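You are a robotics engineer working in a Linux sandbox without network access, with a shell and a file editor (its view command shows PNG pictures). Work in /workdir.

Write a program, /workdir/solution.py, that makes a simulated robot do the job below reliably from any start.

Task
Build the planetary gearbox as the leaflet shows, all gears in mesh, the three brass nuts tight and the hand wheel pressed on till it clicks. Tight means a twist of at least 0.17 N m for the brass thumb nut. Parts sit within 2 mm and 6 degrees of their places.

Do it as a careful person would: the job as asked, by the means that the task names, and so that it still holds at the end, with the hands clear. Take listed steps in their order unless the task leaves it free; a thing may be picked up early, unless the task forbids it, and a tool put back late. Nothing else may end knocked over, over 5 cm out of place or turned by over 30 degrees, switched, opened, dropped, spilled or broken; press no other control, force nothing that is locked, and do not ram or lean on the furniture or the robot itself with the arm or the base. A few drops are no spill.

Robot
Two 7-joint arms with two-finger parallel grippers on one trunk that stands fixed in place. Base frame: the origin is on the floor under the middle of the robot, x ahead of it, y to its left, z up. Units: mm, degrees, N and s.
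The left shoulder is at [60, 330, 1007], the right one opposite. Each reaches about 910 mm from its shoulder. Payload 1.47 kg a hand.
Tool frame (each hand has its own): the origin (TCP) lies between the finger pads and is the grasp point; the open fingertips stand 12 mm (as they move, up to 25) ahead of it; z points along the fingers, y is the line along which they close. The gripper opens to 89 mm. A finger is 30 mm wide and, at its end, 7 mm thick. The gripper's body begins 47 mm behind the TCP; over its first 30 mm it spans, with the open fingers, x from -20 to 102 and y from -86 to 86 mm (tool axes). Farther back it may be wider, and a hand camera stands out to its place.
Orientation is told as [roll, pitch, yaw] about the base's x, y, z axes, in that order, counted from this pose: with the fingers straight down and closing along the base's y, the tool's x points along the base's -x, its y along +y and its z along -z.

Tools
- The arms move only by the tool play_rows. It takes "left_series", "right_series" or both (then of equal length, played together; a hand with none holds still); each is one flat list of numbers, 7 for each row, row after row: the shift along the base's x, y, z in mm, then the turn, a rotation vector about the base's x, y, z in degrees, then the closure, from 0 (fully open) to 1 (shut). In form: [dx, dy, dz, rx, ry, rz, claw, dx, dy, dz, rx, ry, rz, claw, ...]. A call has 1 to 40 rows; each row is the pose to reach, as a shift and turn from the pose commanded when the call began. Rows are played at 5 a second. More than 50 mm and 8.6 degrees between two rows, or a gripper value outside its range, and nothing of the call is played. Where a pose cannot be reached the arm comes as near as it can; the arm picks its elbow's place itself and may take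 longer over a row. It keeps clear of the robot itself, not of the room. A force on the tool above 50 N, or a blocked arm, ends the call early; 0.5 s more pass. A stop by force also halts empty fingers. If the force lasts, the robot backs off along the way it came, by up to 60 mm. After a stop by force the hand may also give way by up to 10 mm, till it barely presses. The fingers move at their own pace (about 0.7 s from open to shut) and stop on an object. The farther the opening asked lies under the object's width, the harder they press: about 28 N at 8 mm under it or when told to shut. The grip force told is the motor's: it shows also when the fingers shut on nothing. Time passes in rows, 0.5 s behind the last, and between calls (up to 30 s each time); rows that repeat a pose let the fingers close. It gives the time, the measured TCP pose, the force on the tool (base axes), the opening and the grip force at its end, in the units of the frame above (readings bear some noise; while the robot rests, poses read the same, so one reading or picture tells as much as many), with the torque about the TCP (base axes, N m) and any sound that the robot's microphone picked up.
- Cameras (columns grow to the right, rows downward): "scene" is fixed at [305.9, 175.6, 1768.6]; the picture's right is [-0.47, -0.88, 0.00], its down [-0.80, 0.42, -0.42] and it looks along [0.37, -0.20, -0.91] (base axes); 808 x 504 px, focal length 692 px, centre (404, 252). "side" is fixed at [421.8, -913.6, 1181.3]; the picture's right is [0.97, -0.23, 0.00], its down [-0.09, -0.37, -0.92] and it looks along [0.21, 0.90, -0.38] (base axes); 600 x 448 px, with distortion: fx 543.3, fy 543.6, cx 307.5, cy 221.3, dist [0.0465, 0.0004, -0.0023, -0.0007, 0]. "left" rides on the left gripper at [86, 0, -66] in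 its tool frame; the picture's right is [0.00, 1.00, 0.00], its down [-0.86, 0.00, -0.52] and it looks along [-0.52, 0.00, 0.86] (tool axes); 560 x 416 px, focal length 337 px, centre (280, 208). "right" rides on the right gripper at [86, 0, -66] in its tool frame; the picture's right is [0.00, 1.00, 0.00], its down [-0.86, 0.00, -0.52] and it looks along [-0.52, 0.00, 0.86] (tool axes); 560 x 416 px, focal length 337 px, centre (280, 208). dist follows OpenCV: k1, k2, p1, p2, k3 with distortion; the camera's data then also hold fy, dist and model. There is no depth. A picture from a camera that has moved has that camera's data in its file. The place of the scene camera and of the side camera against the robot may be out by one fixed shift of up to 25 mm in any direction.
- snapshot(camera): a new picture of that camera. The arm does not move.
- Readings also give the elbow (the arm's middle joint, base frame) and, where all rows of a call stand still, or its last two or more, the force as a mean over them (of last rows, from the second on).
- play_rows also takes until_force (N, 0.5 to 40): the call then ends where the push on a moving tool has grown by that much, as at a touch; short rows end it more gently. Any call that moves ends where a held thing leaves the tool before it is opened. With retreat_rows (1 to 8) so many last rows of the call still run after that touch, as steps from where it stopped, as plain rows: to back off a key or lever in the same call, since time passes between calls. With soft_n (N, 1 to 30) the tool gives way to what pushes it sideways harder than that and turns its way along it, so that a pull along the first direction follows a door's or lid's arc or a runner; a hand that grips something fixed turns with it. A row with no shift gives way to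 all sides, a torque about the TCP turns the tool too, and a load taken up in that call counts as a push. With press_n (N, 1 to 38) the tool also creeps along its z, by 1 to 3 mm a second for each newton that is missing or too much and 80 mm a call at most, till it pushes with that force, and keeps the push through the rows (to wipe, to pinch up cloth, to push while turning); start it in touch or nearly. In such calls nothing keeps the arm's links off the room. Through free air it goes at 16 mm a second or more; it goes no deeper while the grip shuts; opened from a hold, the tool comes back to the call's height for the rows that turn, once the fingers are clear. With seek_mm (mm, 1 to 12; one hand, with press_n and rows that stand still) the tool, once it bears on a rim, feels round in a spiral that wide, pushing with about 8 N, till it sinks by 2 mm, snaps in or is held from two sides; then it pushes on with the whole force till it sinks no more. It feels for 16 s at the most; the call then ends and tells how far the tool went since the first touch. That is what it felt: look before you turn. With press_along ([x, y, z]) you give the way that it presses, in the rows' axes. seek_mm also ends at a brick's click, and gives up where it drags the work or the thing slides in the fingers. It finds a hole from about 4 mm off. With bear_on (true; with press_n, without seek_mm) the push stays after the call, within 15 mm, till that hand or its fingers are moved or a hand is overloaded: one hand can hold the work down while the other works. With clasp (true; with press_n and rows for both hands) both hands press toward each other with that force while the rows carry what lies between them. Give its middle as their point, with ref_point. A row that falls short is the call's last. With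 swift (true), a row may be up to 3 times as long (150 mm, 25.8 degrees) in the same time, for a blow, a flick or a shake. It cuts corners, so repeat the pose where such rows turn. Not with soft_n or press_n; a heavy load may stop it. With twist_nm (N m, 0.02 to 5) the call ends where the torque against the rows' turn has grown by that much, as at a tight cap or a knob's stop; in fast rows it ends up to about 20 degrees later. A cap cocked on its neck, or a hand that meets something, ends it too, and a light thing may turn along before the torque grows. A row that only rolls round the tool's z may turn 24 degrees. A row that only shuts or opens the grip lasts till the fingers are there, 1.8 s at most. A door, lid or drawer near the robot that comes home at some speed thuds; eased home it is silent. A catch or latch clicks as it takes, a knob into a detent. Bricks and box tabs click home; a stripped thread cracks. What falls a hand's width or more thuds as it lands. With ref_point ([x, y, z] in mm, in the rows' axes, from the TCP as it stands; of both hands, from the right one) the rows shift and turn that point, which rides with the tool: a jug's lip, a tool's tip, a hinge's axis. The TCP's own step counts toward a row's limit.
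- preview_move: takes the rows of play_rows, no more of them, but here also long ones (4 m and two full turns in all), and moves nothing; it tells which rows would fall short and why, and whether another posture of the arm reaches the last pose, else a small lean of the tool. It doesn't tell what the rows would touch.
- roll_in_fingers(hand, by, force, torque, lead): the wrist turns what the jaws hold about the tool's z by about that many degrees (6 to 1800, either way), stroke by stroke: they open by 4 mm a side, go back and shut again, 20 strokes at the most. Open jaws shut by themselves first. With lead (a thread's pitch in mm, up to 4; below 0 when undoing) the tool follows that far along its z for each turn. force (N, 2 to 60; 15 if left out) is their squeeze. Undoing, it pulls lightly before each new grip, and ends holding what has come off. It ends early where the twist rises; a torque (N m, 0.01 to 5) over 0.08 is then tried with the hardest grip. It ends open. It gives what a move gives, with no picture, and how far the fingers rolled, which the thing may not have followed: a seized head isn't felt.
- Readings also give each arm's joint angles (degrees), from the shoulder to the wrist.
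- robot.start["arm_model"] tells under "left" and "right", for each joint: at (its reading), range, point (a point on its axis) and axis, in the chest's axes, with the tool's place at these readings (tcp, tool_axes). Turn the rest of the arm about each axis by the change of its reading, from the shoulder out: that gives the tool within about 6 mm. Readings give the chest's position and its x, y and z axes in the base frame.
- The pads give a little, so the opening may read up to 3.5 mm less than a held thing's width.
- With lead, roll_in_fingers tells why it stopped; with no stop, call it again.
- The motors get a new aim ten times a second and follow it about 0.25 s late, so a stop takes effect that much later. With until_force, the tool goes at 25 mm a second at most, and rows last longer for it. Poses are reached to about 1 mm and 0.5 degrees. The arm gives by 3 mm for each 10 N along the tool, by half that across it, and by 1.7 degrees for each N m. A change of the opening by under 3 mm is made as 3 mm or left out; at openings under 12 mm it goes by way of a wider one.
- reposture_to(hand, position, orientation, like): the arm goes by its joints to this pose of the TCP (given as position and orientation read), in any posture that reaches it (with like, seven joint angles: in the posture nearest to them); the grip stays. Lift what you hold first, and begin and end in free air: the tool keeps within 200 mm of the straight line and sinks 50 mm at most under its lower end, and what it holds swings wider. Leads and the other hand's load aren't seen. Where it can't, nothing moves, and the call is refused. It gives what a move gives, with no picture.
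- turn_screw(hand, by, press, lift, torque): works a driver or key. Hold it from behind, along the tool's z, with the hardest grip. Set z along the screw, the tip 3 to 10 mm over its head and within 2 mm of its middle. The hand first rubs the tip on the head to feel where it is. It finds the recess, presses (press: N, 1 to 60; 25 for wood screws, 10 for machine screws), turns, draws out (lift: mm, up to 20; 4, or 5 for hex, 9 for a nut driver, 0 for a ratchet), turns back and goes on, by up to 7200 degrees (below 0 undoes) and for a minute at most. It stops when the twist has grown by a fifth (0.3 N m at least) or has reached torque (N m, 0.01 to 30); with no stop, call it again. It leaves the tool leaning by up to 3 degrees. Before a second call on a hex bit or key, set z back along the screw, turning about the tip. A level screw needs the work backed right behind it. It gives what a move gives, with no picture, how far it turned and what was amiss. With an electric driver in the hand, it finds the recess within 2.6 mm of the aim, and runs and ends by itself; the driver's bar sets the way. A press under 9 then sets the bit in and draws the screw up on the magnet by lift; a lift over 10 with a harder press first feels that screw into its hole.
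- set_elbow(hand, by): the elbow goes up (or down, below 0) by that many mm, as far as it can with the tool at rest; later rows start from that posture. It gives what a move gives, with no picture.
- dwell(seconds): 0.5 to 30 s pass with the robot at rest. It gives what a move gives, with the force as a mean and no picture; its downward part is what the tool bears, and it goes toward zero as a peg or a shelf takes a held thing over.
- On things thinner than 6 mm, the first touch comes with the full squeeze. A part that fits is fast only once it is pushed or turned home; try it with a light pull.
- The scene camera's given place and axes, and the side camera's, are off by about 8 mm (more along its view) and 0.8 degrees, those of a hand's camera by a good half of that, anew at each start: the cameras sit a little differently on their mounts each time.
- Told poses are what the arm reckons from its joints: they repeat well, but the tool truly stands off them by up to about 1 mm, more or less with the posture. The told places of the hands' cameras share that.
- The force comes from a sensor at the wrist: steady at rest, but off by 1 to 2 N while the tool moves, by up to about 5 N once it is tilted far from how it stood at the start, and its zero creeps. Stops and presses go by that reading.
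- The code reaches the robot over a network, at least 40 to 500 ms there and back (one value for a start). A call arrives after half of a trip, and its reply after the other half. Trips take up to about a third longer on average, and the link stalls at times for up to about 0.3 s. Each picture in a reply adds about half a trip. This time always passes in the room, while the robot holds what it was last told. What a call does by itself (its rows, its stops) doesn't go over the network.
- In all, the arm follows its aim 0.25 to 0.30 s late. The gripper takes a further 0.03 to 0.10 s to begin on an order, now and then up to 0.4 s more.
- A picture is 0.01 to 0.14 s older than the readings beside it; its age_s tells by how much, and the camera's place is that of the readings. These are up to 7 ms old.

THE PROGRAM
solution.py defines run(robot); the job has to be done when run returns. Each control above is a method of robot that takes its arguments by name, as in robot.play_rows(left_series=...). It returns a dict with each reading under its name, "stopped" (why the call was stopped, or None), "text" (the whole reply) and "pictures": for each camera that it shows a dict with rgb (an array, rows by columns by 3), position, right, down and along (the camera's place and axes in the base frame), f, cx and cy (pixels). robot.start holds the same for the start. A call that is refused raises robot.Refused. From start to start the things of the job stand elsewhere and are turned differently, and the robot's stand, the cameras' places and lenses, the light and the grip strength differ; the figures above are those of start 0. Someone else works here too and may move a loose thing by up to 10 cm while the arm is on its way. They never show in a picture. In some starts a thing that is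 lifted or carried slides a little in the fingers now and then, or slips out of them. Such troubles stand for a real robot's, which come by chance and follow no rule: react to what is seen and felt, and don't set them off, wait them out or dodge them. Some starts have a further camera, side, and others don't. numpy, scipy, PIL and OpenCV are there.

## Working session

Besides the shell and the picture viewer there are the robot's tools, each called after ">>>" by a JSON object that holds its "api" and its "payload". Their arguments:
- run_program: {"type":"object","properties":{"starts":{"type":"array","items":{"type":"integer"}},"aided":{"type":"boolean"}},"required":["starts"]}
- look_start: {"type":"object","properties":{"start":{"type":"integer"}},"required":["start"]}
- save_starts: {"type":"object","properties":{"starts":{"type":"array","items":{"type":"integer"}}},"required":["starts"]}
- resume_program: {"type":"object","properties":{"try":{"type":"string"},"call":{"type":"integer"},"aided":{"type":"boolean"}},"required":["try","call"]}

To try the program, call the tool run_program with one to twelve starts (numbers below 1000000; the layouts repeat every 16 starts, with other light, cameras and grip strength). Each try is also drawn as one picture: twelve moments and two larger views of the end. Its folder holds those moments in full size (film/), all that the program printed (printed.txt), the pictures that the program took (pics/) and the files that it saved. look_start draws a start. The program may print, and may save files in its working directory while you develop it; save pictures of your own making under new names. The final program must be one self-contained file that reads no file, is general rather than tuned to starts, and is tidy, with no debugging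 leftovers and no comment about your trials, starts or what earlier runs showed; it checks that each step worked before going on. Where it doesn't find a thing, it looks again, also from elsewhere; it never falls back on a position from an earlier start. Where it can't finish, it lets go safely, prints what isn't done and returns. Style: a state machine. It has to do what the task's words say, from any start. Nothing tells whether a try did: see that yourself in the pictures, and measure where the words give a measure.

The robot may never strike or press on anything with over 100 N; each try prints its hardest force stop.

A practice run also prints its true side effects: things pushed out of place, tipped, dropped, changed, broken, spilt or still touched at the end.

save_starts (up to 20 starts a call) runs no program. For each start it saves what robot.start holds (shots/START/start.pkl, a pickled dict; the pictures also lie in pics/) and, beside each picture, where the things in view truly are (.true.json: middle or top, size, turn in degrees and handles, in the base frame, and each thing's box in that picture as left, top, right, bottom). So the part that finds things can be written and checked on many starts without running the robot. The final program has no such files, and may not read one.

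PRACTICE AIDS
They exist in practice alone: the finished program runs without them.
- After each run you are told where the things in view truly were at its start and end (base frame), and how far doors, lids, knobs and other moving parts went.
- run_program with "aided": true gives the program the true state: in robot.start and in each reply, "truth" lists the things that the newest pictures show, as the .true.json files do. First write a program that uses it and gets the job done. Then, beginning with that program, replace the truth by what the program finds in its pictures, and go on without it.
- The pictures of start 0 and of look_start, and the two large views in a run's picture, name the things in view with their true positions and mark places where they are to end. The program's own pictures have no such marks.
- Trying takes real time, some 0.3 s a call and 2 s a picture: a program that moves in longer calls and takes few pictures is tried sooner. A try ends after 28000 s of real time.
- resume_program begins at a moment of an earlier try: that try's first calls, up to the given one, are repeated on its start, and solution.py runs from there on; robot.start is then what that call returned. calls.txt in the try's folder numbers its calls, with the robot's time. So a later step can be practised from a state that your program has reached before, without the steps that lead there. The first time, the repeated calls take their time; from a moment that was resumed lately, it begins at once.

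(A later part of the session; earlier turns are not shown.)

```bash
cd /workdir && ls -la . dev runs && cat dev/x2.py
```

```text
.:
total 40
drwxr-xr-x  7 agent agent 4096 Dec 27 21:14 .
drwxr-xr-x 22 root  root  4096 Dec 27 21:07 ..
drwxr-xr-x  2 agent agent 4096 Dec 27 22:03 dev
drwxr-xr-x  2 agent agent 4096 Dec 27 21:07 pics
drwxr-xr-x 16 agent agent 4096 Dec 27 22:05 runs
drwxr-xr-x 18 agent agent 4096 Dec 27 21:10 shots
-rw-r--r--  1 agent agent 5413 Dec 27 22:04 solution.py
drwxr-xr-x  3 agent agent 4096 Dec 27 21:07 start0

dev:
total 76
drwxr-xr-x 2 agent agent 4096 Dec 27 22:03 .
drwxr-xr-x 7 agent agent 4096 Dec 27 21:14 ..
-rw-r--r-- 1 agent agent 5526 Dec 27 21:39 fit0.py
-rw-r--r-- 1 agent agent  196 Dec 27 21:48 m0left.pkl
-rw-r--r-- 1 agent agent  196 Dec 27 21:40 m0right.pkl
-rw-r--r-- 1 agent agent 1210 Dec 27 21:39 m_base.py
-rw-r--r-- 1 agent agent 4465 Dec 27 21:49 m_defs.py
-rw-r--r-- 1 agent agent 1161 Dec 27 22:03 m_grip.py
-rw-r--r-- 1 agent agent  966 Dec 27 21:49 m_p2.py
-rw-r--r-- 1 agent agent 7085 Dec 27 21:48 m_parts.py
-rw-r--r-- 1 agent agent  726 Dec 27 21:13 mont.py
-rw-r--r-- 1 agent agent  683 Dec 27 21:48 pk.py
-rw-r--r-- 1 agent agent 1473 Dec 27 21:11 x0.py
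-rw-r--r-- 1 agent agent 3206 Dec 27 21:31 x1.py
-rw-r--r-- 1 agent agent 4211 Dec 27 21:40 x2.py

runs:
total 64
drwxr-xr-x 16 agent agent 4096 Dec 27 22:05 .
drwxr-xr-x  7 agent agent 4096 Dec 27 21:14 ..
drwxr-xr-x  4 agent agent 4096 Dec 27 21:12 002_start0
drwxr-xr-x  4 agent agent 4096 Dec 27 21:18 003_start0
drwxr-xr-x  4 agent agent 4096 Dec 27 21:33 004_start0
drwxr-xr-x  4 agent agent 4096 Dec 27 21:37 005_start0
drwxr-xr-x  4 agent agent 4096 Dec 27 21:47 006_start0
drwxr-xr-x  4 agent agent 4096 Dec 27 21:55 007_start0
drwxr-xr-x  4 agent agent 4096 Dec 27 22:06 008_start16
drwxr-xr-x  4 agent agent 4096 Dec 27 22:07 008_start17
drwxr-xr-x  4 agent agent 4096 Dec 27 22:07 008_start18
drwxr-xr-x  4 agent agent 4096 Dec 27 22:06 008_start19
drwxr-xr-x  4 agent agent 4096 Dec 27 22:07 008_start20
drwxr-xr-x  4 agent agent 4096 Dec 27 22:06 008_start21
drwxr-xr-x  4 agent agent 4096 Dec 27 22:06 008_start22
drwxr-xr-x  4 agent agent 4096 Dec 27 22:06 008_start23
import numpy as np, time, pickle, os, cv2
from scipy.spatial.transform import Rotation as Rot
R0=np.diag([-1.,1,-1])
def rpy2R(o): return Rot.from_euler('xyz',o,degrees=True).as_matrix()@R0
def R2rpy(R): return Rot.from_matrix(R@R0).as_euler('xyz',degrees=True)
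def ypr(yaw,pitch=0,roll=0): return rpy2R([roll,pitch,yaw])
def rv(R): return Rot.from_matrix(R).as_rotvec(degrees=True)
def Rv(v): return Rot.from_rotvec(v,degrees=True).as_matrix()
def tip(g): return float(np.interp(g,[0,12.8,26.8,44.8,66.8,78,89],[25,25.4,25.1,23.4,19.6,16.4,12.2]))
CT=np.array([86.,0,-66]); CA=np.array([-0.5193,0,0.8546])
A=lambda *v: np.array(v,float)
norm=np.linalg.norm
def split(R):
    z=-R[:,2]; ax=np.cross([0,0,1],z); s=norm(ax); w=ax/max(s,1e-9)*np.degrees(np.arctan2(s,z[2]))
    x=-(Rv(-w)@R)[:,0]; return np.degrees(np.arctan2(x[1],x[0])),w
def join(yaw,w): return Rv(w)@Rv([0,0,yaw])@R0
class Arm:
    def __init__(s,robot,side,gap=None):
        s.r=robot; s.side=side; s.last=robot.start; s.p=s.mp; s.R=s.mR; s.g=s.last[side+'_finger_gap'] if gap is None else gap
        s.sg=1 if side=='left' else -1; s.sh=A(60,330*s.sg,1007)
    mp=property(lambda s: np.array(s.last[s.side+'_position']))
    mR=property(lambda s: rpy2R(s.last[s.side+'_orientation']))
    F=property(lambda s: np.array(s.last[s.side+'_wrist_force']))
    gap=property(lambda s: s.last[s.side+'_finger_gap'])
    def pr(s,tag,j=False):
        r=s.last; k=s.side
        ex={a:v for a,v in r.items() if not a.startswith(('left','right','chest','stopped')) and a not in('text','clock','pictures','truth')}
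        print(f"{tag:10s} t{r['clock']} p{r[k+'_position']} o{r[k+'_orientation']} F{r[k+'_wrist_force']} M{r[k+'_moment']} g{r[k+'_finger_gap']}/{r[k+'_gripper_force']}",(r['stopped'] or '')[:75],ex or '',r[k+'_joint angles'] if j else '')
    def reach(s,p,R):
        d=p-247*R[:,2]-s.sh; a=d@R[:,2]; return 648.8-np.hypot(a,norm(d-a*R[:,2])-76)
    def unwrap(s,p,yaw):
        mid=np.degrees(np.arctan2(*(p-s.sh)[1::-1]))+s.sg*178; return mid+(yaw-mid+180)%360-180
    def play(s,poses,g=None,**kw):
        if g is not None: s.g=g
        c=min(1,max(0,1-s.g/89))
        rows=[float(x) for p,R in poses for x in (*(p-s.p),*rv(R@s.R.T),c)]
        s.last=r=s.r.play_rows(**{s.side+'_series':rows},**kw)
        p,R=poses[-1]
        if r['stopped'] or 'press_n' in kw or norm(p-s.mp)>6 or norm(rv(R@s.mR.T))>2.5:
            if not r['stopped'] and 'press_n' not in kw: print('SHORT',p.round(1),s.mp,R2rpy(R).round(1),R2rpy(s.mR).round(1),r[s.side+'_joint angles'])
            s.p,s.R=s.mp,s.mR; return False
        s.p,s.R=np.array(p,float),R; return True
    def go(s,p=None,R=None,g=None,step=45,astep=8,hold=0,**kw):
        p=s.p if p is None else np.array(p,float); R=s.R if R is None else R
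        y0,w0=split(s.R); y1,w1=split(R); y0=s.unwrap(s.p,y0); y1=s.unwrap(p,y1); d=p-s.p
        n=int(max(1,np.ceil(norm(d)/step),np.ceil((abs(y1-y0)+norm(w1-w0))/astep)))
        poses=[(s.p+d*k/n,join(y0+(y1-y0)*k/n,w0+(w1-w0)*k/n)) for k in range(1,n+1)]; poses+=poses[-1:]*hold
        for i in range(0,len(poses),40):
            if not s.play(poses[i:i+40],g,**kw): return False
        return True
    def by(s,d,**kw): return s.go(s.p+d,**kw)
    def grip(s,g): return s.go(g=g,hold=1)
    def travel(s,p,R,z=900,g=None):
        def up(p,R):
            q=A(p[0],p[1],max(p[2],z)); d=(q-s.sh)*[1,1,0]
            while s.reach(q,R)<8: q=q-3*d/norm(d)
            return q
        if s.p[2]<z-1: s.go(up(s.p,s.R))
        s.go(up(p,R),R,g=g); return s.go(p,R)
    def settle(s,a=1.6,n=16):
        poses=[(s.p+a*(1-k/n)*A(np.cos(k*np.pi/2.5),np.sin(k*np.pi/2.5),0.7*np.cos(k*np.pi/2.5+2)),s.R) for k in range(n+1)]
        return s.play(poses)
    def dwell(s,t=0.5): s.last=s.r.dwell(seconds=t)
    def snap(s,tag=None): 
        r=s.r.snapshot(camera=s.side); s.truth=r.get('truth'); p=r['pictures'][s.side]
        if tag: pickle.dump(dict(p,tcp=s.mp,R=s.mR,gap=s.gap),open(tag+'.pkl','wb'))
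        return p
    def look(s,tgt,dist,R,tag=None,z=900,ca=CA):
        p=np.array(tgt)-dist*(R@ca)-R@CT
        if s.reach(p,R)<4: print('unreachable',tag,s.reach(p,R)); return
        s.travel(p,R,z); return s.snap(tag)
```

```bash
cd /workdir && cat dev/fit0.py dev/m_base.py dev/m_defs.py dev/mont.py dev/pk.py; tail -n 80 solution.py
```

```text
"""dev: edge fitter with free shape parameters"""
import numpy as np, cv2, json
from scipy.spatial.transform import Rotation as Rot
from scipy.optimize import least_squares
from PIL import Image
def Rv(v): return Rot.from_rotvec(v,degrees=True).as_matrix()
def load(f):
    d=json.load(open(f.replace('.png','.json'))); d={k:(np.array(v) if isinstance(v,list) else v) for k,v in d.items()}; d['rgb']=np.array(Image.open(f).convert('RGB')); return d
class View:
    def __init__(s,pic,m=np.zeros(6)):
        s.pic=pic; s.Rt=np.array([pic['right'],pic['down'],pic['along']]).T; u,_,v=np.linalg.svd(s.Rt); s.Rt=u@v
        s.img=cv2.GaussianBlur(np.sqrt(pic['rgb'].astype(np.float32)+4)*16,(0,0),0.6); s.set(m)
    def set(s,m): s.R=s.Rt@Rv(m[:3]); s.C=s.pic['position']+s.Rt@m[3:6]
    def proj(s,X):
        Y=(X-s.C)@s.R; return s.pic['f']*Y[...,:2]/Y[...,2:]+[s.pic['cx']-.5,s.pic['cy']-.5]
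    def ray(s,uv):
        d=s.R@np.array([(uv[0]+.5-s.pic['cx'])/s.pic['f'],(uv[1]+.5-s.pic['cy'])/s.pic['f'],1]); return d/np.linalg.norm(d)
    def onz(s,uv,z): d=s.ray(uv); return s.C+d*(z-s.C[2])/d[2]
def circ(r,z,c=(0,0),n=48):
    a=np.arange(n)*2*np.pi/n
    return np.c_[c[0]+r*np.cos(a),c[1]+r*np.sin(a),np.full(n,z)],np.c_[-np.sin(a),np.cos(a),0*a]
def line(a,b,n):
    a,b=np.array(a,float),np.array(b,float); t=(np.arange(n)+.5)[:,None]/n
    return a+(b-a)*t,np.tile((b-a)/np.linalg.norm(b-a),(n,1))
def sides(r,z0,z1,c,eye,n=6):
    d=eye[:2]-c; a=np.arctan2(d[1],d[0]); b=np.arccos(min(1,r/np.linalg.norm(d)))
    L=[line([c[0]+r*np.cos(a+s*b),c[1]+r*np.sin(a+s*b),z0],[c[0]+r*np.cos(a+s*b),c[1]+r*np.sin(a+s*b),z1],n) for s in (1,-1)]
    return np.vstack([l[0] for l in L]),np.vstack([l[1] for l in L])
def hidden(P,eye,cyl):
    D=eye-P; H=np.zeros(len(P),bool); e=0.25
    for cx,cy,r,hole,z0,z1 in cyl:
        with np.errstate(all='ignore'):
            ta=(z0+e-P[:,2])/D[:,2]; tb=(z1-e-P[:,2])/D[:,2]
        t0=np.clip(np.minimum(ta,tb),0,1); t1=np.clip(np.maximum(ta,tb),0,1)
        Q=P[:,:2]-[cx,cy]; d=D[:,:2]; tm=np.clip(-(Q*d).sum(1)/(d*d).sum(1),t0,t1)
        n=lambda t: np.linalg.norm(Q+d*t[:,None],axis=1)
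        H|=(t1>t0)&(n(tm)<r-e)&(np.maximum(n(t0),n(t1))>(hole+e if hole else -1))
    return H
def pose(p): return Rv([p[3],p[4],0])@Rv([0,0,p[5]]),np.array(p[:3])
def search(v,uv,nr,L,thr=3):
    t=np.arange(-L-1,L+1.01,0.5); g=(uv[:,None]+nr[:,None]*t[None,:,None]).astype(np.float32)
    pr=cv2.remap(v.img,g[...,0],g[...,1],cv2.INTER_CUBIC,borderMode=cv2.BORDER_REPLICATE)
    G=np.linalg.norm(pr[:,2:]-pr[:,:-2],axis=2)/1.73; t=t[1:-1]
    a,b,c=G[:,:-2],G[:,1:-1],G[:,2:]; pk=(b>a)&(b>=c)&(b>thr)
    off=t[1:-1]+0.25*(a-c)/np.minimum(a-2*b+c,-1e-6)
    sc=np.where(pk,np.minimum(b,25)*np.exp(-0.5*(off/(L*0.6))**2),0); k=sc.argmax(1); i=np.arange(len(uv))
    return off[i,k],np.where(sc[i,k]>0,np.minimum(b[i,k],20)/20,0)
def fit(views,model,S,free,P,pfree,m,mfree=False,Ls=(8,5,3,2,2),verbose=True):
    """model(S,eye)->(edges dict name->(pts,tan), cylinders)"""
    S=dict(S); P=np.array(P,float); m=np.array(m,float)
    def unpack(x):
        s=dict(S); s.update(zip(free,x[:len(free)])); p=P.copy(); p[pfree]=x[len(free):len(free)+len(pfree)]
        return s,p,(x[-6:] if mfree else m)
    x=np.r_[[S[k] for k in free],P[pfree],m if mfree else []]; x0=x.copy()
    for L in Ls:
        s,p,mm=unpack(x); R,t=pose(p); obs=[]
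        for v in views:
            v.set(mm); eye=(v.C-t)@R; E,cyl=model(s,eye); X=np.vstack([e[0] for e in E.values()]); T=np.vstack([e[1] for e in E.values()])
            nm=np.concatenate([[k]*len(e[0]) for k,e in E.items()])
            uv=v.proj(X@R.T+t); d=v.proj((X+T*.1)@R.T+t)-uv; d/=np.linalg.norm(d,axis=1)[:,None]; nr=np.c_[d[:,1],-d[:,0]]
            ok=~hidden(X,eye,cyl)&(uv>3).all(1)&(uv<[556,412]).all(1)&~((uv[:,1]>280)&(abs(uv[:,0]-280)>105)&(getattr(v,'fingers',True)))
            off,w=search(v,uv,nr,L); obs.append((eye,ok,uv+nr*off[:,None],nr,w,nm))
        def res(x):
            s,p,mm=unpack(x); R,t=pose(p); out=[]
            for v,(eye,ok,q,nr,w,nm) in zip(views,obs):
                v.set(mm); X=np.vstack([e[0] for e in model(s,eye)[0].values()])
                out.append((((v.proj(X@R.T+t)-q)*nr).sum(1)*np.sqrt(w))[ok])
            return np.concatenate(out+[(x-x0)*0.02])
        r=least_squares(res,x,loss='cauchy',f_scale=L*0.2,max_nfev=15); x=r.x
    s,p,mm=unpack(x); e=res(x)[:-len(x)]; nm=np.concatenate([o[5][o[1]] for o in obs]); w=np.concatenate([o[4][o[1]] for o in obs])
    if verbose:
        print({k:round(float(s[k]),2) for k in free}); print('pose',p.round(2),'mount',np.round(mm,2))
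        print(' '.join(f"{k}:n{(nm==k).sum()},w{w[nm==k].mean():.2f},e{np.median(abs(e[(nm==k)&(w>0)])):.2f}" for k in dict.fromkeys(nm) if ((nm==k)&(w>0)).any()))
    return s,p,mm
def draw(views,model,S,P,m,out,half=110,sc=3,cols=4,zc=0):
    R,t=pose(P); T=[]
    for v in views:
        v.set(m); eye=(v.C-t)@R; E,cyl=model(S,eye); X=np.vstack([e[0] for e in E.values()]); uv=v.proj(X@R.T+t)[~hidden(X,eye,cyl)]
        c=v.proj(t+R[:,2]*zc); M=np.array([[sc,0,sc*(half-c[0])],[0,sc,sc*(half-c[1])]]); im=cv2.warpAffine(v.pic['rgb'],M,(int(2*half*sc),)*2,flags=cv2.INTER_CUBIC)
        im=(255*(im/255.)**0.7).astype(np.uint8)
        for q in uv@M[:,:2].T+M[:,2]: cv2.circle(im,(int(q[0]*4),int(q[1]*4)),4,(255,0,255),-1,cv2.LINE_AA,2)
        T.append(im[::-1,::-1])
    while len(T)%cols: T.append(T[0]*0)
    Image.fromarray(np.vstack([np.hstack(T[i:i+cols]) for i in range(0,len(T),cols)])).save(out)
from fit0 import *
import pickle
V=[View(load(f'/workdir/runs/005_start0/pics/{k:03d}_right.png')) for k in (6,9,12,14,17,19,22,24,27)]+[View(load(f'/workdir/runs/002_start0/pics/{k:03d}_right.png')) for k in (4,6,11)]
def base(S,eye):
    E={}; h=S['h']; c=[(h,h),(-h,h),(-h,-h),(h,-h)]
    L=[line((*c[i],S['zp']),(*c[(i+1)%4],S['zp']),24) for i in range(4)]; E['plate']=tuple(np.vstack(x) for x in zip(*L))
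    E['disc']=circ(S['rd'],S['zd'],n=72); E['bore']=circ(S['rb'],S['zd']); cyl=[(0,0,S['rd'],S['rb'],S['zd']-8,S['zd'])]
    for k in range(3):
        q=S['R']*np.array([np.cos(k*2*np.pi/3),np.sin(k*2*np.pi/3)])
        E[f'stud{k}']=sides(S['rs'],S['zd']+6,80,q,eye,14); E[f'tip{k}']=circ(S['rt'],S['zt'],q,12); E[f'pil{k}']=sides(S['rp'],12,S['zd']-4,q,eye,5)
        cyl+=[(*q,S['rs'],0,8,S['zt']-1),(*q,S['rp'],0,8,S['zd']-2)]
    return E,cyl
S=dict(h=60,zp=8,rd=41,zd=32,rb=17,R=46.5,rs=3,rt=2.3,zt=85,rp=7.5)
P=[715,-70,754,0,0,0]; m=np.zeros(6)
S,P,m=fit(V,base,S,['zp','zd','rd'],P,[0,1,5],m,True,Ls=(12,8,5))
S,P,m=fit(V,base,S,list(S),P,[0,1,5],m,True,Ls=(5,3,2,2))
pickle.dump(m,open('m0right.pkl','wb'))
draw([V[2],V[4],V[9],V[11]],base,S,P,m,'/tmp/a.png',half=130,sc=2.6,cols=2,zc=35)
from fit0 import *
import pickle,sys
src=open('m_base.py').read(); exec(src[src.index('def base'):src.index('S=dict')])
def L(*n): return [View(pickle.load(open(f'/workdir/runs/006_start0/{k}.pkl','rb'))) for k in n]
mr=pickle.load(open('m0right.pkl','rb'))
SB={'h': 59.38, 'zp': 10.9, 'rd': 40.43, 'zd': 36.27, 'rb': 16.1, 'R': 46.1, 'rs': 2.75, 'rt': 2.0, 'zt': 86.02, 'rp': 7.78}
try: ml=pickle.load(open('m0left.pkl','rb'))
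except:
    _,P,ml=fit(L(*[f'Lbase{k}' for k in range(7)]),base,SB,[],[715,-70,754,0,0,0],[0,1,2,5],np.zeros(6),True,Ls=(14,10,6,4,3,2,2)); pickle.dump(ml,open('m0left.pkl','wb'))
def cat(Ls): return tuple(np.vstack(x) for x in zip(*Ls))
def teeth(N,rt,rr,wt,wr,z,n=2):
    out=[]
    for k in range(N):
        a=k*2*np.pi/N; e=np.array([np.cos(a),np.sin(a),0]); t=np.array([-np.sin(a),np.cos(a),0]); Z=np.array([0,0,z])
        out+=[line(e*rr-t*wr+Z,e*rt-t*wt+Z,n),line(e*rt+t*wt+Z,e*rr+t*wr+Z,n)]
    return cat(out)
def tips(N,r,z,ph=0):
    a=(np.arange(N)+ph)*2*np.pi/N; return np.c_[r*np.cos(a),r*np.sin(a),np.full(N,z)],np.c_[-np.sin(a),np.cos(a),0*a]
O=np.zeros(2)
def three(R): return [R*np.array([np.cos(k*2*np.pi/3),np.sin(k*2*np.pi/3)]) for k in range(3)]
def planet(S,eye): return dict(fl=teeth(12,12,9.5,S['wt'],S['wr'],S['h'],3),tip=tips(12,S['rt'],S['h']),root=tips(12,S['rr'],S['h'],.5),hole=circ(S['rh'],S['h'],n=24),bot=tips(12,S['rt'],0)),[(0,0,10.5,S['rh'],0,S['h'])]
def sun(S,eye): return dict(fl=teeth(12,12,9.5,S['wt'],S['wr'],S['h'],3),tip=tips(12,S['rt'],S['h']),bot=tips(12,S['rt'],0),sh=sides(S['rs'],14,46,O,eye,12),top=circ(S['rc'],S['H'],n=20)),[(0,0,10.5,0,0,S['h']),(0,0,4,0,0,48)]
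def ring(S,eye):
    E=dict(top=circ(S['r'],S['h'],n=90),bot=circ(S['r'],0,n=60),fl=teeth(36,31,34,S['wt'],S['wr'],S['h'],2),tip=tips(36,S['rt'],S['h']),root=tips(36,S['rr'],S['h'],.5)); cyl=[(0,0,S['r'],31,0,S['h'])]
    q=[Rv([0,0,S['ph']])[:2,:2]@c for c in three(S['R'])]
    E['lug']=cat([circ(S['rl'],S['h'],c,24) for c in q]); E['hole']=cat([circ(S['rh'],S['h'],c,16) for c in q]); E['ls']=cat([sides(S['rl'],1,17,c,eye) for c in q])
    return E,cyl+[(*c,S['rl'],3,0,S['h']+.5) for c in q]
def cover(S,eye):
    E=dict(top=circ(S['r'],S['h'],n=90),bot=circ(S['r'],0,n=60),boss=circ(S['rb'],S['H'],n=40),bore=circ(S['ri'],S['H'],n=30),thru=circ(S['rt'],S['zs'],n=16)); q=three(S['R'])
    E['lug']=cat([circ(S['rl'],S['h'],c,24) for c in q]); E['hole']=cat([circ(S['rh'],S['h'],c,16) for c in q])
    return E,[(0,0,S['r'],0,0,S['h']),(0,0,S['rb'],S['ri'],0,S['H'])]+[(*c,S['rl'],3,0,S['h']) for c in q]
def carrier(S,eye):
    q=three(S['R']); E=dict(top=circ(S['r'],S['z1'],n=72),bot=circ(S['rb'],S['z0'],n=72),pin=cat([sides(S['rp'],S['z1']+1,S['H']-1.5,c,eye) for c in q]),pt=cat([circ(S['rc'],S['H'],c,12) for c in q]),sh=sides(S['rs'],1,S['z0']-1,O,eye))
    return E,[(0,0,S['r'],0,S['z0'],S['z1'])]+[(*c,3,0,S['z1'],S['H']-1) for c in q]
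def nut(S,eye): return dict(top=circ(S['rc'],S['H']),hole=circ(S['rh'],S['H'],n=20),sd=sides(S['r'],S['z0']+1,S['H']-1.5,O,eye),bot=circ(S['r'],S['z0'])),[(0,0,S['rc'],3,S['z0'],S['H'])]
def spacer(S,eye): return dict(top=circ(S['rc'],S['H']),hole=circ(S['rh'],S['H'],n=20),sd=sides(S['r'],1,S['H']-1,O,eye),bot=circ(S['r'],0)),[(0,0,S['rc'],4,0,S['H'])]
def bearing(S,eye): return dict(top=circ(S['r'],S['H']-.3),so=circ(S['so'],S['H']),si=circ(S['si'],S['H'],n=30),hole=circ(S['rh'],S['H'],n=20),bot=circ(S['r'],0)),[(0,0,S['r'],S['rh'],0,S['H']-.3)]
def wheel(S,eye): return dict(fl=teeth(12,S['rt'],S['rr'],0.3,S['wr'],S['H'],4),bot=teeth(12,S['rt'],S['rr'],0.3,S['wr'],S['z0'],4)),[(0,0,S['rr'],0,S['z0'],S['H'])]
def run(name,V,model,S,P,pf,m,fixed=(),half=60,zc=5,scan=None):
    print('==',name)
    if scan:
        best=None
        for y in scan:
            p=list(P); p[5]=y; _,p,_=fit(V,model,S,[],p,pf,m,Ls=(6,3),verbose=False); R,t=pose(p); sc=0
            for v in V:
                E,cyl=model(S,(v.C-t)@R); X,T=cat(E.values()); uv=v.proj(X@R.T+t); d=v.proj((X+.1*T)@R.T+t)-uv; d/=np.linalg.norm(d,axis=1)[:,None]; off,w=search(v,uv,np.c_[d[:,1],-d[:,0]],2); sc+=(w*np.exp(-off**2)).sum()
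            if best is None or sc>best[0]: best=(sc,p)
        P=best[1]
    _,P,_=fit(V,model,S,[],P,pf,m,Ls=(6,4,3),verbose=False)
    S,P,_=fit(V,model,S,[k for k in S if k not in fixed],P,pf,m,Ls=(3,3,2,2))
    draw(V[:2],model,S,P,m,f'/tmp/f_{name}.png',half=half,sc=190/half,cols=2,zc=zc)
np.set_printoptions(suppress=True)
F=[0,1,2]; T=[0,1,2,3,4,5]
import sys
from PIL import Image, ImageDraw
# usage: mont.py out cols scale rot files...
out,cols,sc,rot=sys.argv[1],int(sys.argv[2]),float(sys.argv[3]),int(sys.argv[4]); fs=sys.argv[5:]
ims=[]
for f in fs:
    crop=None
    if '@' in f: f,c=f.split('@'); crop=tuple(map(int,c.split(',')))
    im=Image.open(f).convert('RGB')
    if crop: im=im.crop(crop)
    if rot: im=im.rotate(rot)
    im=im.resize((int(im.width*sc),int(im.height*sc)),Image.BICUBIC); ImageDraw.Draw(im).text((3,3),f.split('/')[-1],fill=(255,255,0)); ims.append(im)
w=max(i.width for i in ims); h=max(i.height for i in ims)
M=Image.new('RGB',(w*cols,h*((len(ims)+cols-1)//cols)))
for k,i in enumerate(ims): M.paste(i,((k%cols)*w,(k//cols)*h))
M.save(out)
import sys,pickle,numpy as np,cv2
from PIL import Image
# pk.py out cols half scale dir names...
out,cols,half,sc,d=sys.argv[1],int(sys.argv[2]),int(sys.argv[3]),float(sys.argv[4]),sys.argv[5]; T=[]
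for n in sys.argv[6:]:
    cy=208
    if '@' in n: n,cy=n.split('@'); cy=int(cy)
    im=pickle.load(open(f'{d}/{n}.pkl','rb'))['rgb'][max(0,cy-half):cy+half,280-half:280+half][::-1,::-1]
    im=cv2.resize((255*(im/255.)**0.75).astype(np.uint8),(int(2*half*sc),)*2,interpolation=cv2.INTER_CUBIC); cv2.putText(im,n,(3,14),0,0.5,(255,255,0),1); T.append(im)
while len(T)%cols: T.append(T[0]*0)
Image.fromarray(np.vstack([np.hstack(T[i:i+cols]) for i in range(0,len(T),cols)])).save(out)
norm=np.linalg.norm
def split(R):
    z=-R[:,2]; ax=np.cross([0,0,1],z); s=norm(ax); w=ax/max(s,1e-9)*np.degrees(np.arctan2(s,z[2]))
    x=-(Rv(-w)@R)[:,0]; return np.degrees(np.arctan2(x[1],x[0])),w
def join(yaw,w): return Rv(w)@Rv([0,0,yaw])@R0
class Arm:
    def __init__(s,robot,side,gap=None):
        s.r=robot; s.side=side; s.last=robot.start; s.p=s.mp; s.R=s.mR; s.g=s.last[side+'_finger_gap'] if gap is None else gap
        s.sg=1 if side=='left' else -1; s.sh=A(60,330*s.sg,1007)
    mp=property(lambda s: np.array(s.last[s.side+'_position']))
    mR=property(lambda s: rpy2R(s.last[s.side+'_orientation']))
    F=property(lambda s: np.array(s.last[s.side+'_wrist_force']))
    gap=property(lambda s: s.last[s.side+'_finger_gap'])
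    def pr(s,tag,j=False):
        r=s.last; k=s.side
        ex={a:v for a,v in r.items() if not a.startswith(('left','right','chest','stopped')) and a not in('text','clock','pictures','truth')}
        print(f"{tag:10s} t{r['clock']} p{r[k+'_position']} o{r[k+'_orientation']} F{r[k+'_wrist_force']} M{r[k+'_moment']} g{r[k+'_finger_gap']}/{r[k+'_gripper_force']}",(r['stopped'] or '')[:75],ex or '',r[k+'_joint angles'] if j else '')
    def reach(s,p,R):
        d=p-247*R[:,2]-s.sh; a=d@R[:,2]; return 648.8-np.hypot(a,norm(d-a*R[:,2])-76)
    def unwrap(s,p,yaw):
        mid=np.degrees(np.arctan2(*(p-s.sh)[1::-1]))+s.sg*178; return mid+(yaw-mid+180)%360-180
    def play(s,poses,g=None,**kw):
        if g is not None: s.g=g
        c=min(1,max(0,1-s.g/89))
        rows=[float(x) for p,R in poses for x in (*(p-s.p),*rv(R@s.R.T),c)]
        s.last=r=s.r.play_rows(**{s.side+'_series':rows},**kw)
        p,R=poses[-1]
        if r['stopped'] or 'press_n' in kw or norm(p-s.mp)>6 or norm(rv(R@s.mR.T))>2.5:
            if not r['stopped'] and 'press_n' not in kw: print('SHORT',p.round(1),s.mp,R2rpy(R).round(1),R2rpy(s.mR).round(1),r[s.side+'_joint angles'])
            s.p,s.R=s.mp,s.mR; return False
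        s.p,s.R=np.array(p,float),R; return True
    def go(s,p=None,R=None,g=None,step=45,astep=8,hold=0,**kw):
        p=s.p if p is None else np.array(p,float); R=s.R if R is None else R
        y0,w0=split(s.R); y1,w1=split(R); y0=s.unwrap(s.p,y0); y1=s.unwrap(p,y1); d=p-s.p
        n=int(max(1,np.ceil(norm(d)/step),np.ceil((abs(y1-y0)+norm(w1-w0))/astep)))
        poses=[(s.p+d*k/n,join(y0+(y1-y0)*k/n,w0+(w1-w0)*k/n)) for k in range(1,n+1)]; poses+=poses[-1:]*hold
        for i in range(0,len(poses),40):
            if not s.play(poses[i:i+40],g,**kw): return False
        return True
    def by(s,d,**kw): return s.go(s.p+d,**kw)
    def grip(s,g): return s.go(g=g,hold=1)
    def travel(s,p,R,z=900,g=None):
        def up(p,R):
            q=A(p[0],p[1],max(p[2],z)); d=(q-s.sh)*[1,1,0]
            while s.reach(q,R)<8: q=q-3*d/norm(d)
            return q
        if s.p[2]<z-1: s.go(up(s.p,s.R))
        s.go(up(p,R),R,g=g); return s.go(p,R)
    def settle(s,a=1.6,n=16):
        poses=[(s.p+a*(1-k/n)*A(np.cos(k*np.pi/2.5),np.sin(k*np.pi/2.5),0.7*np.cos(k*np.pi/2.5+2)),s.R) for k in range(n+1)]
        return s.play(poses)
    def dwell(s,t=0.5): s.last=s.r.dwell(seconds=t)
    def snap(s,tag=None): 
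        r=s.r.snapshot(camera=s.side); s.truth=r.get('truth'); p=r['pictures'][s.side]
        if tag: pickle.dump(dict(p,tcp=s.mp,R=s.mR,gap=s.gap),open(tag+'.pkl','wb'))
        return p
    def look(s,tgt,dist,R,tag=None,z=900,ca=CA):
        p=np.array(tgt)-dist*(R@ca)-R@CT
        if s.reach(p,R)<4: print('unreachable',tag,s.reach(p,R)); return
        s.travel(p,R,z); return s.snap(tag)
def run(robot):
    T=robot.start['truth']; pickle.dump(robot.start,open('start.pkl','wb'))
    b=np.array([t['centre'] for t in T if t['name']=='gearbox base'][0])
    R=Arm(robot,'right'); L=Arm(robot,'left')
    park=lambda a: a.go([340,430*a.sg,1050],ypr(60*a.sg),g=0)
    park(L)
    for a in (R,L):
        for k,(dx,dy,far) in enumerate(((-250,290,0),(-250,70,0),(-30,110,1),(-30,310,1))):
            p=A(b[0]+dx,b[1]+dy*a.sg,990); az=np.degrees(np.arctan2(*(p-a.sh)[1::-1]))
            Rr=ypr(180,31) if far else ypr(a.sg*max(0,a.sg*az+28))
            if far: p[0]-=20
            a.go(p,Rr,g=0); a.snap(f'{a.side}_s{k}'); a.pr('s',1)
        tgt=A(b[0],b[1],789); d=(tgt-a.sh)*[1,1,0]; az=np.degrees(np.arctan2(d[1],d[0])); ax=np.cross(d/norm(d),[0,0,1])
        for k,(psi,l0) in enumerate(((180,20),(280,0),(190,0),(110,0),(40,0))):
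            for lean in range(l0,50,2):
                Rr=join(az+psi*a.sg,ax*lean); p=tgt-215*(Rr@CA)-Rr@CT
                if a.reach(p,Rr)>12: break
            a.go(p,Rr); a.snap(f'{a.side}_c{k}'); a.pr(f'c{lean}',1)
        a.by([-100,60*a.sg,80]); park(a)
    pickle.dump(robot.snapshot(camera='scene')['pictures']['scene'],open('scene.pkl','wb'))
```

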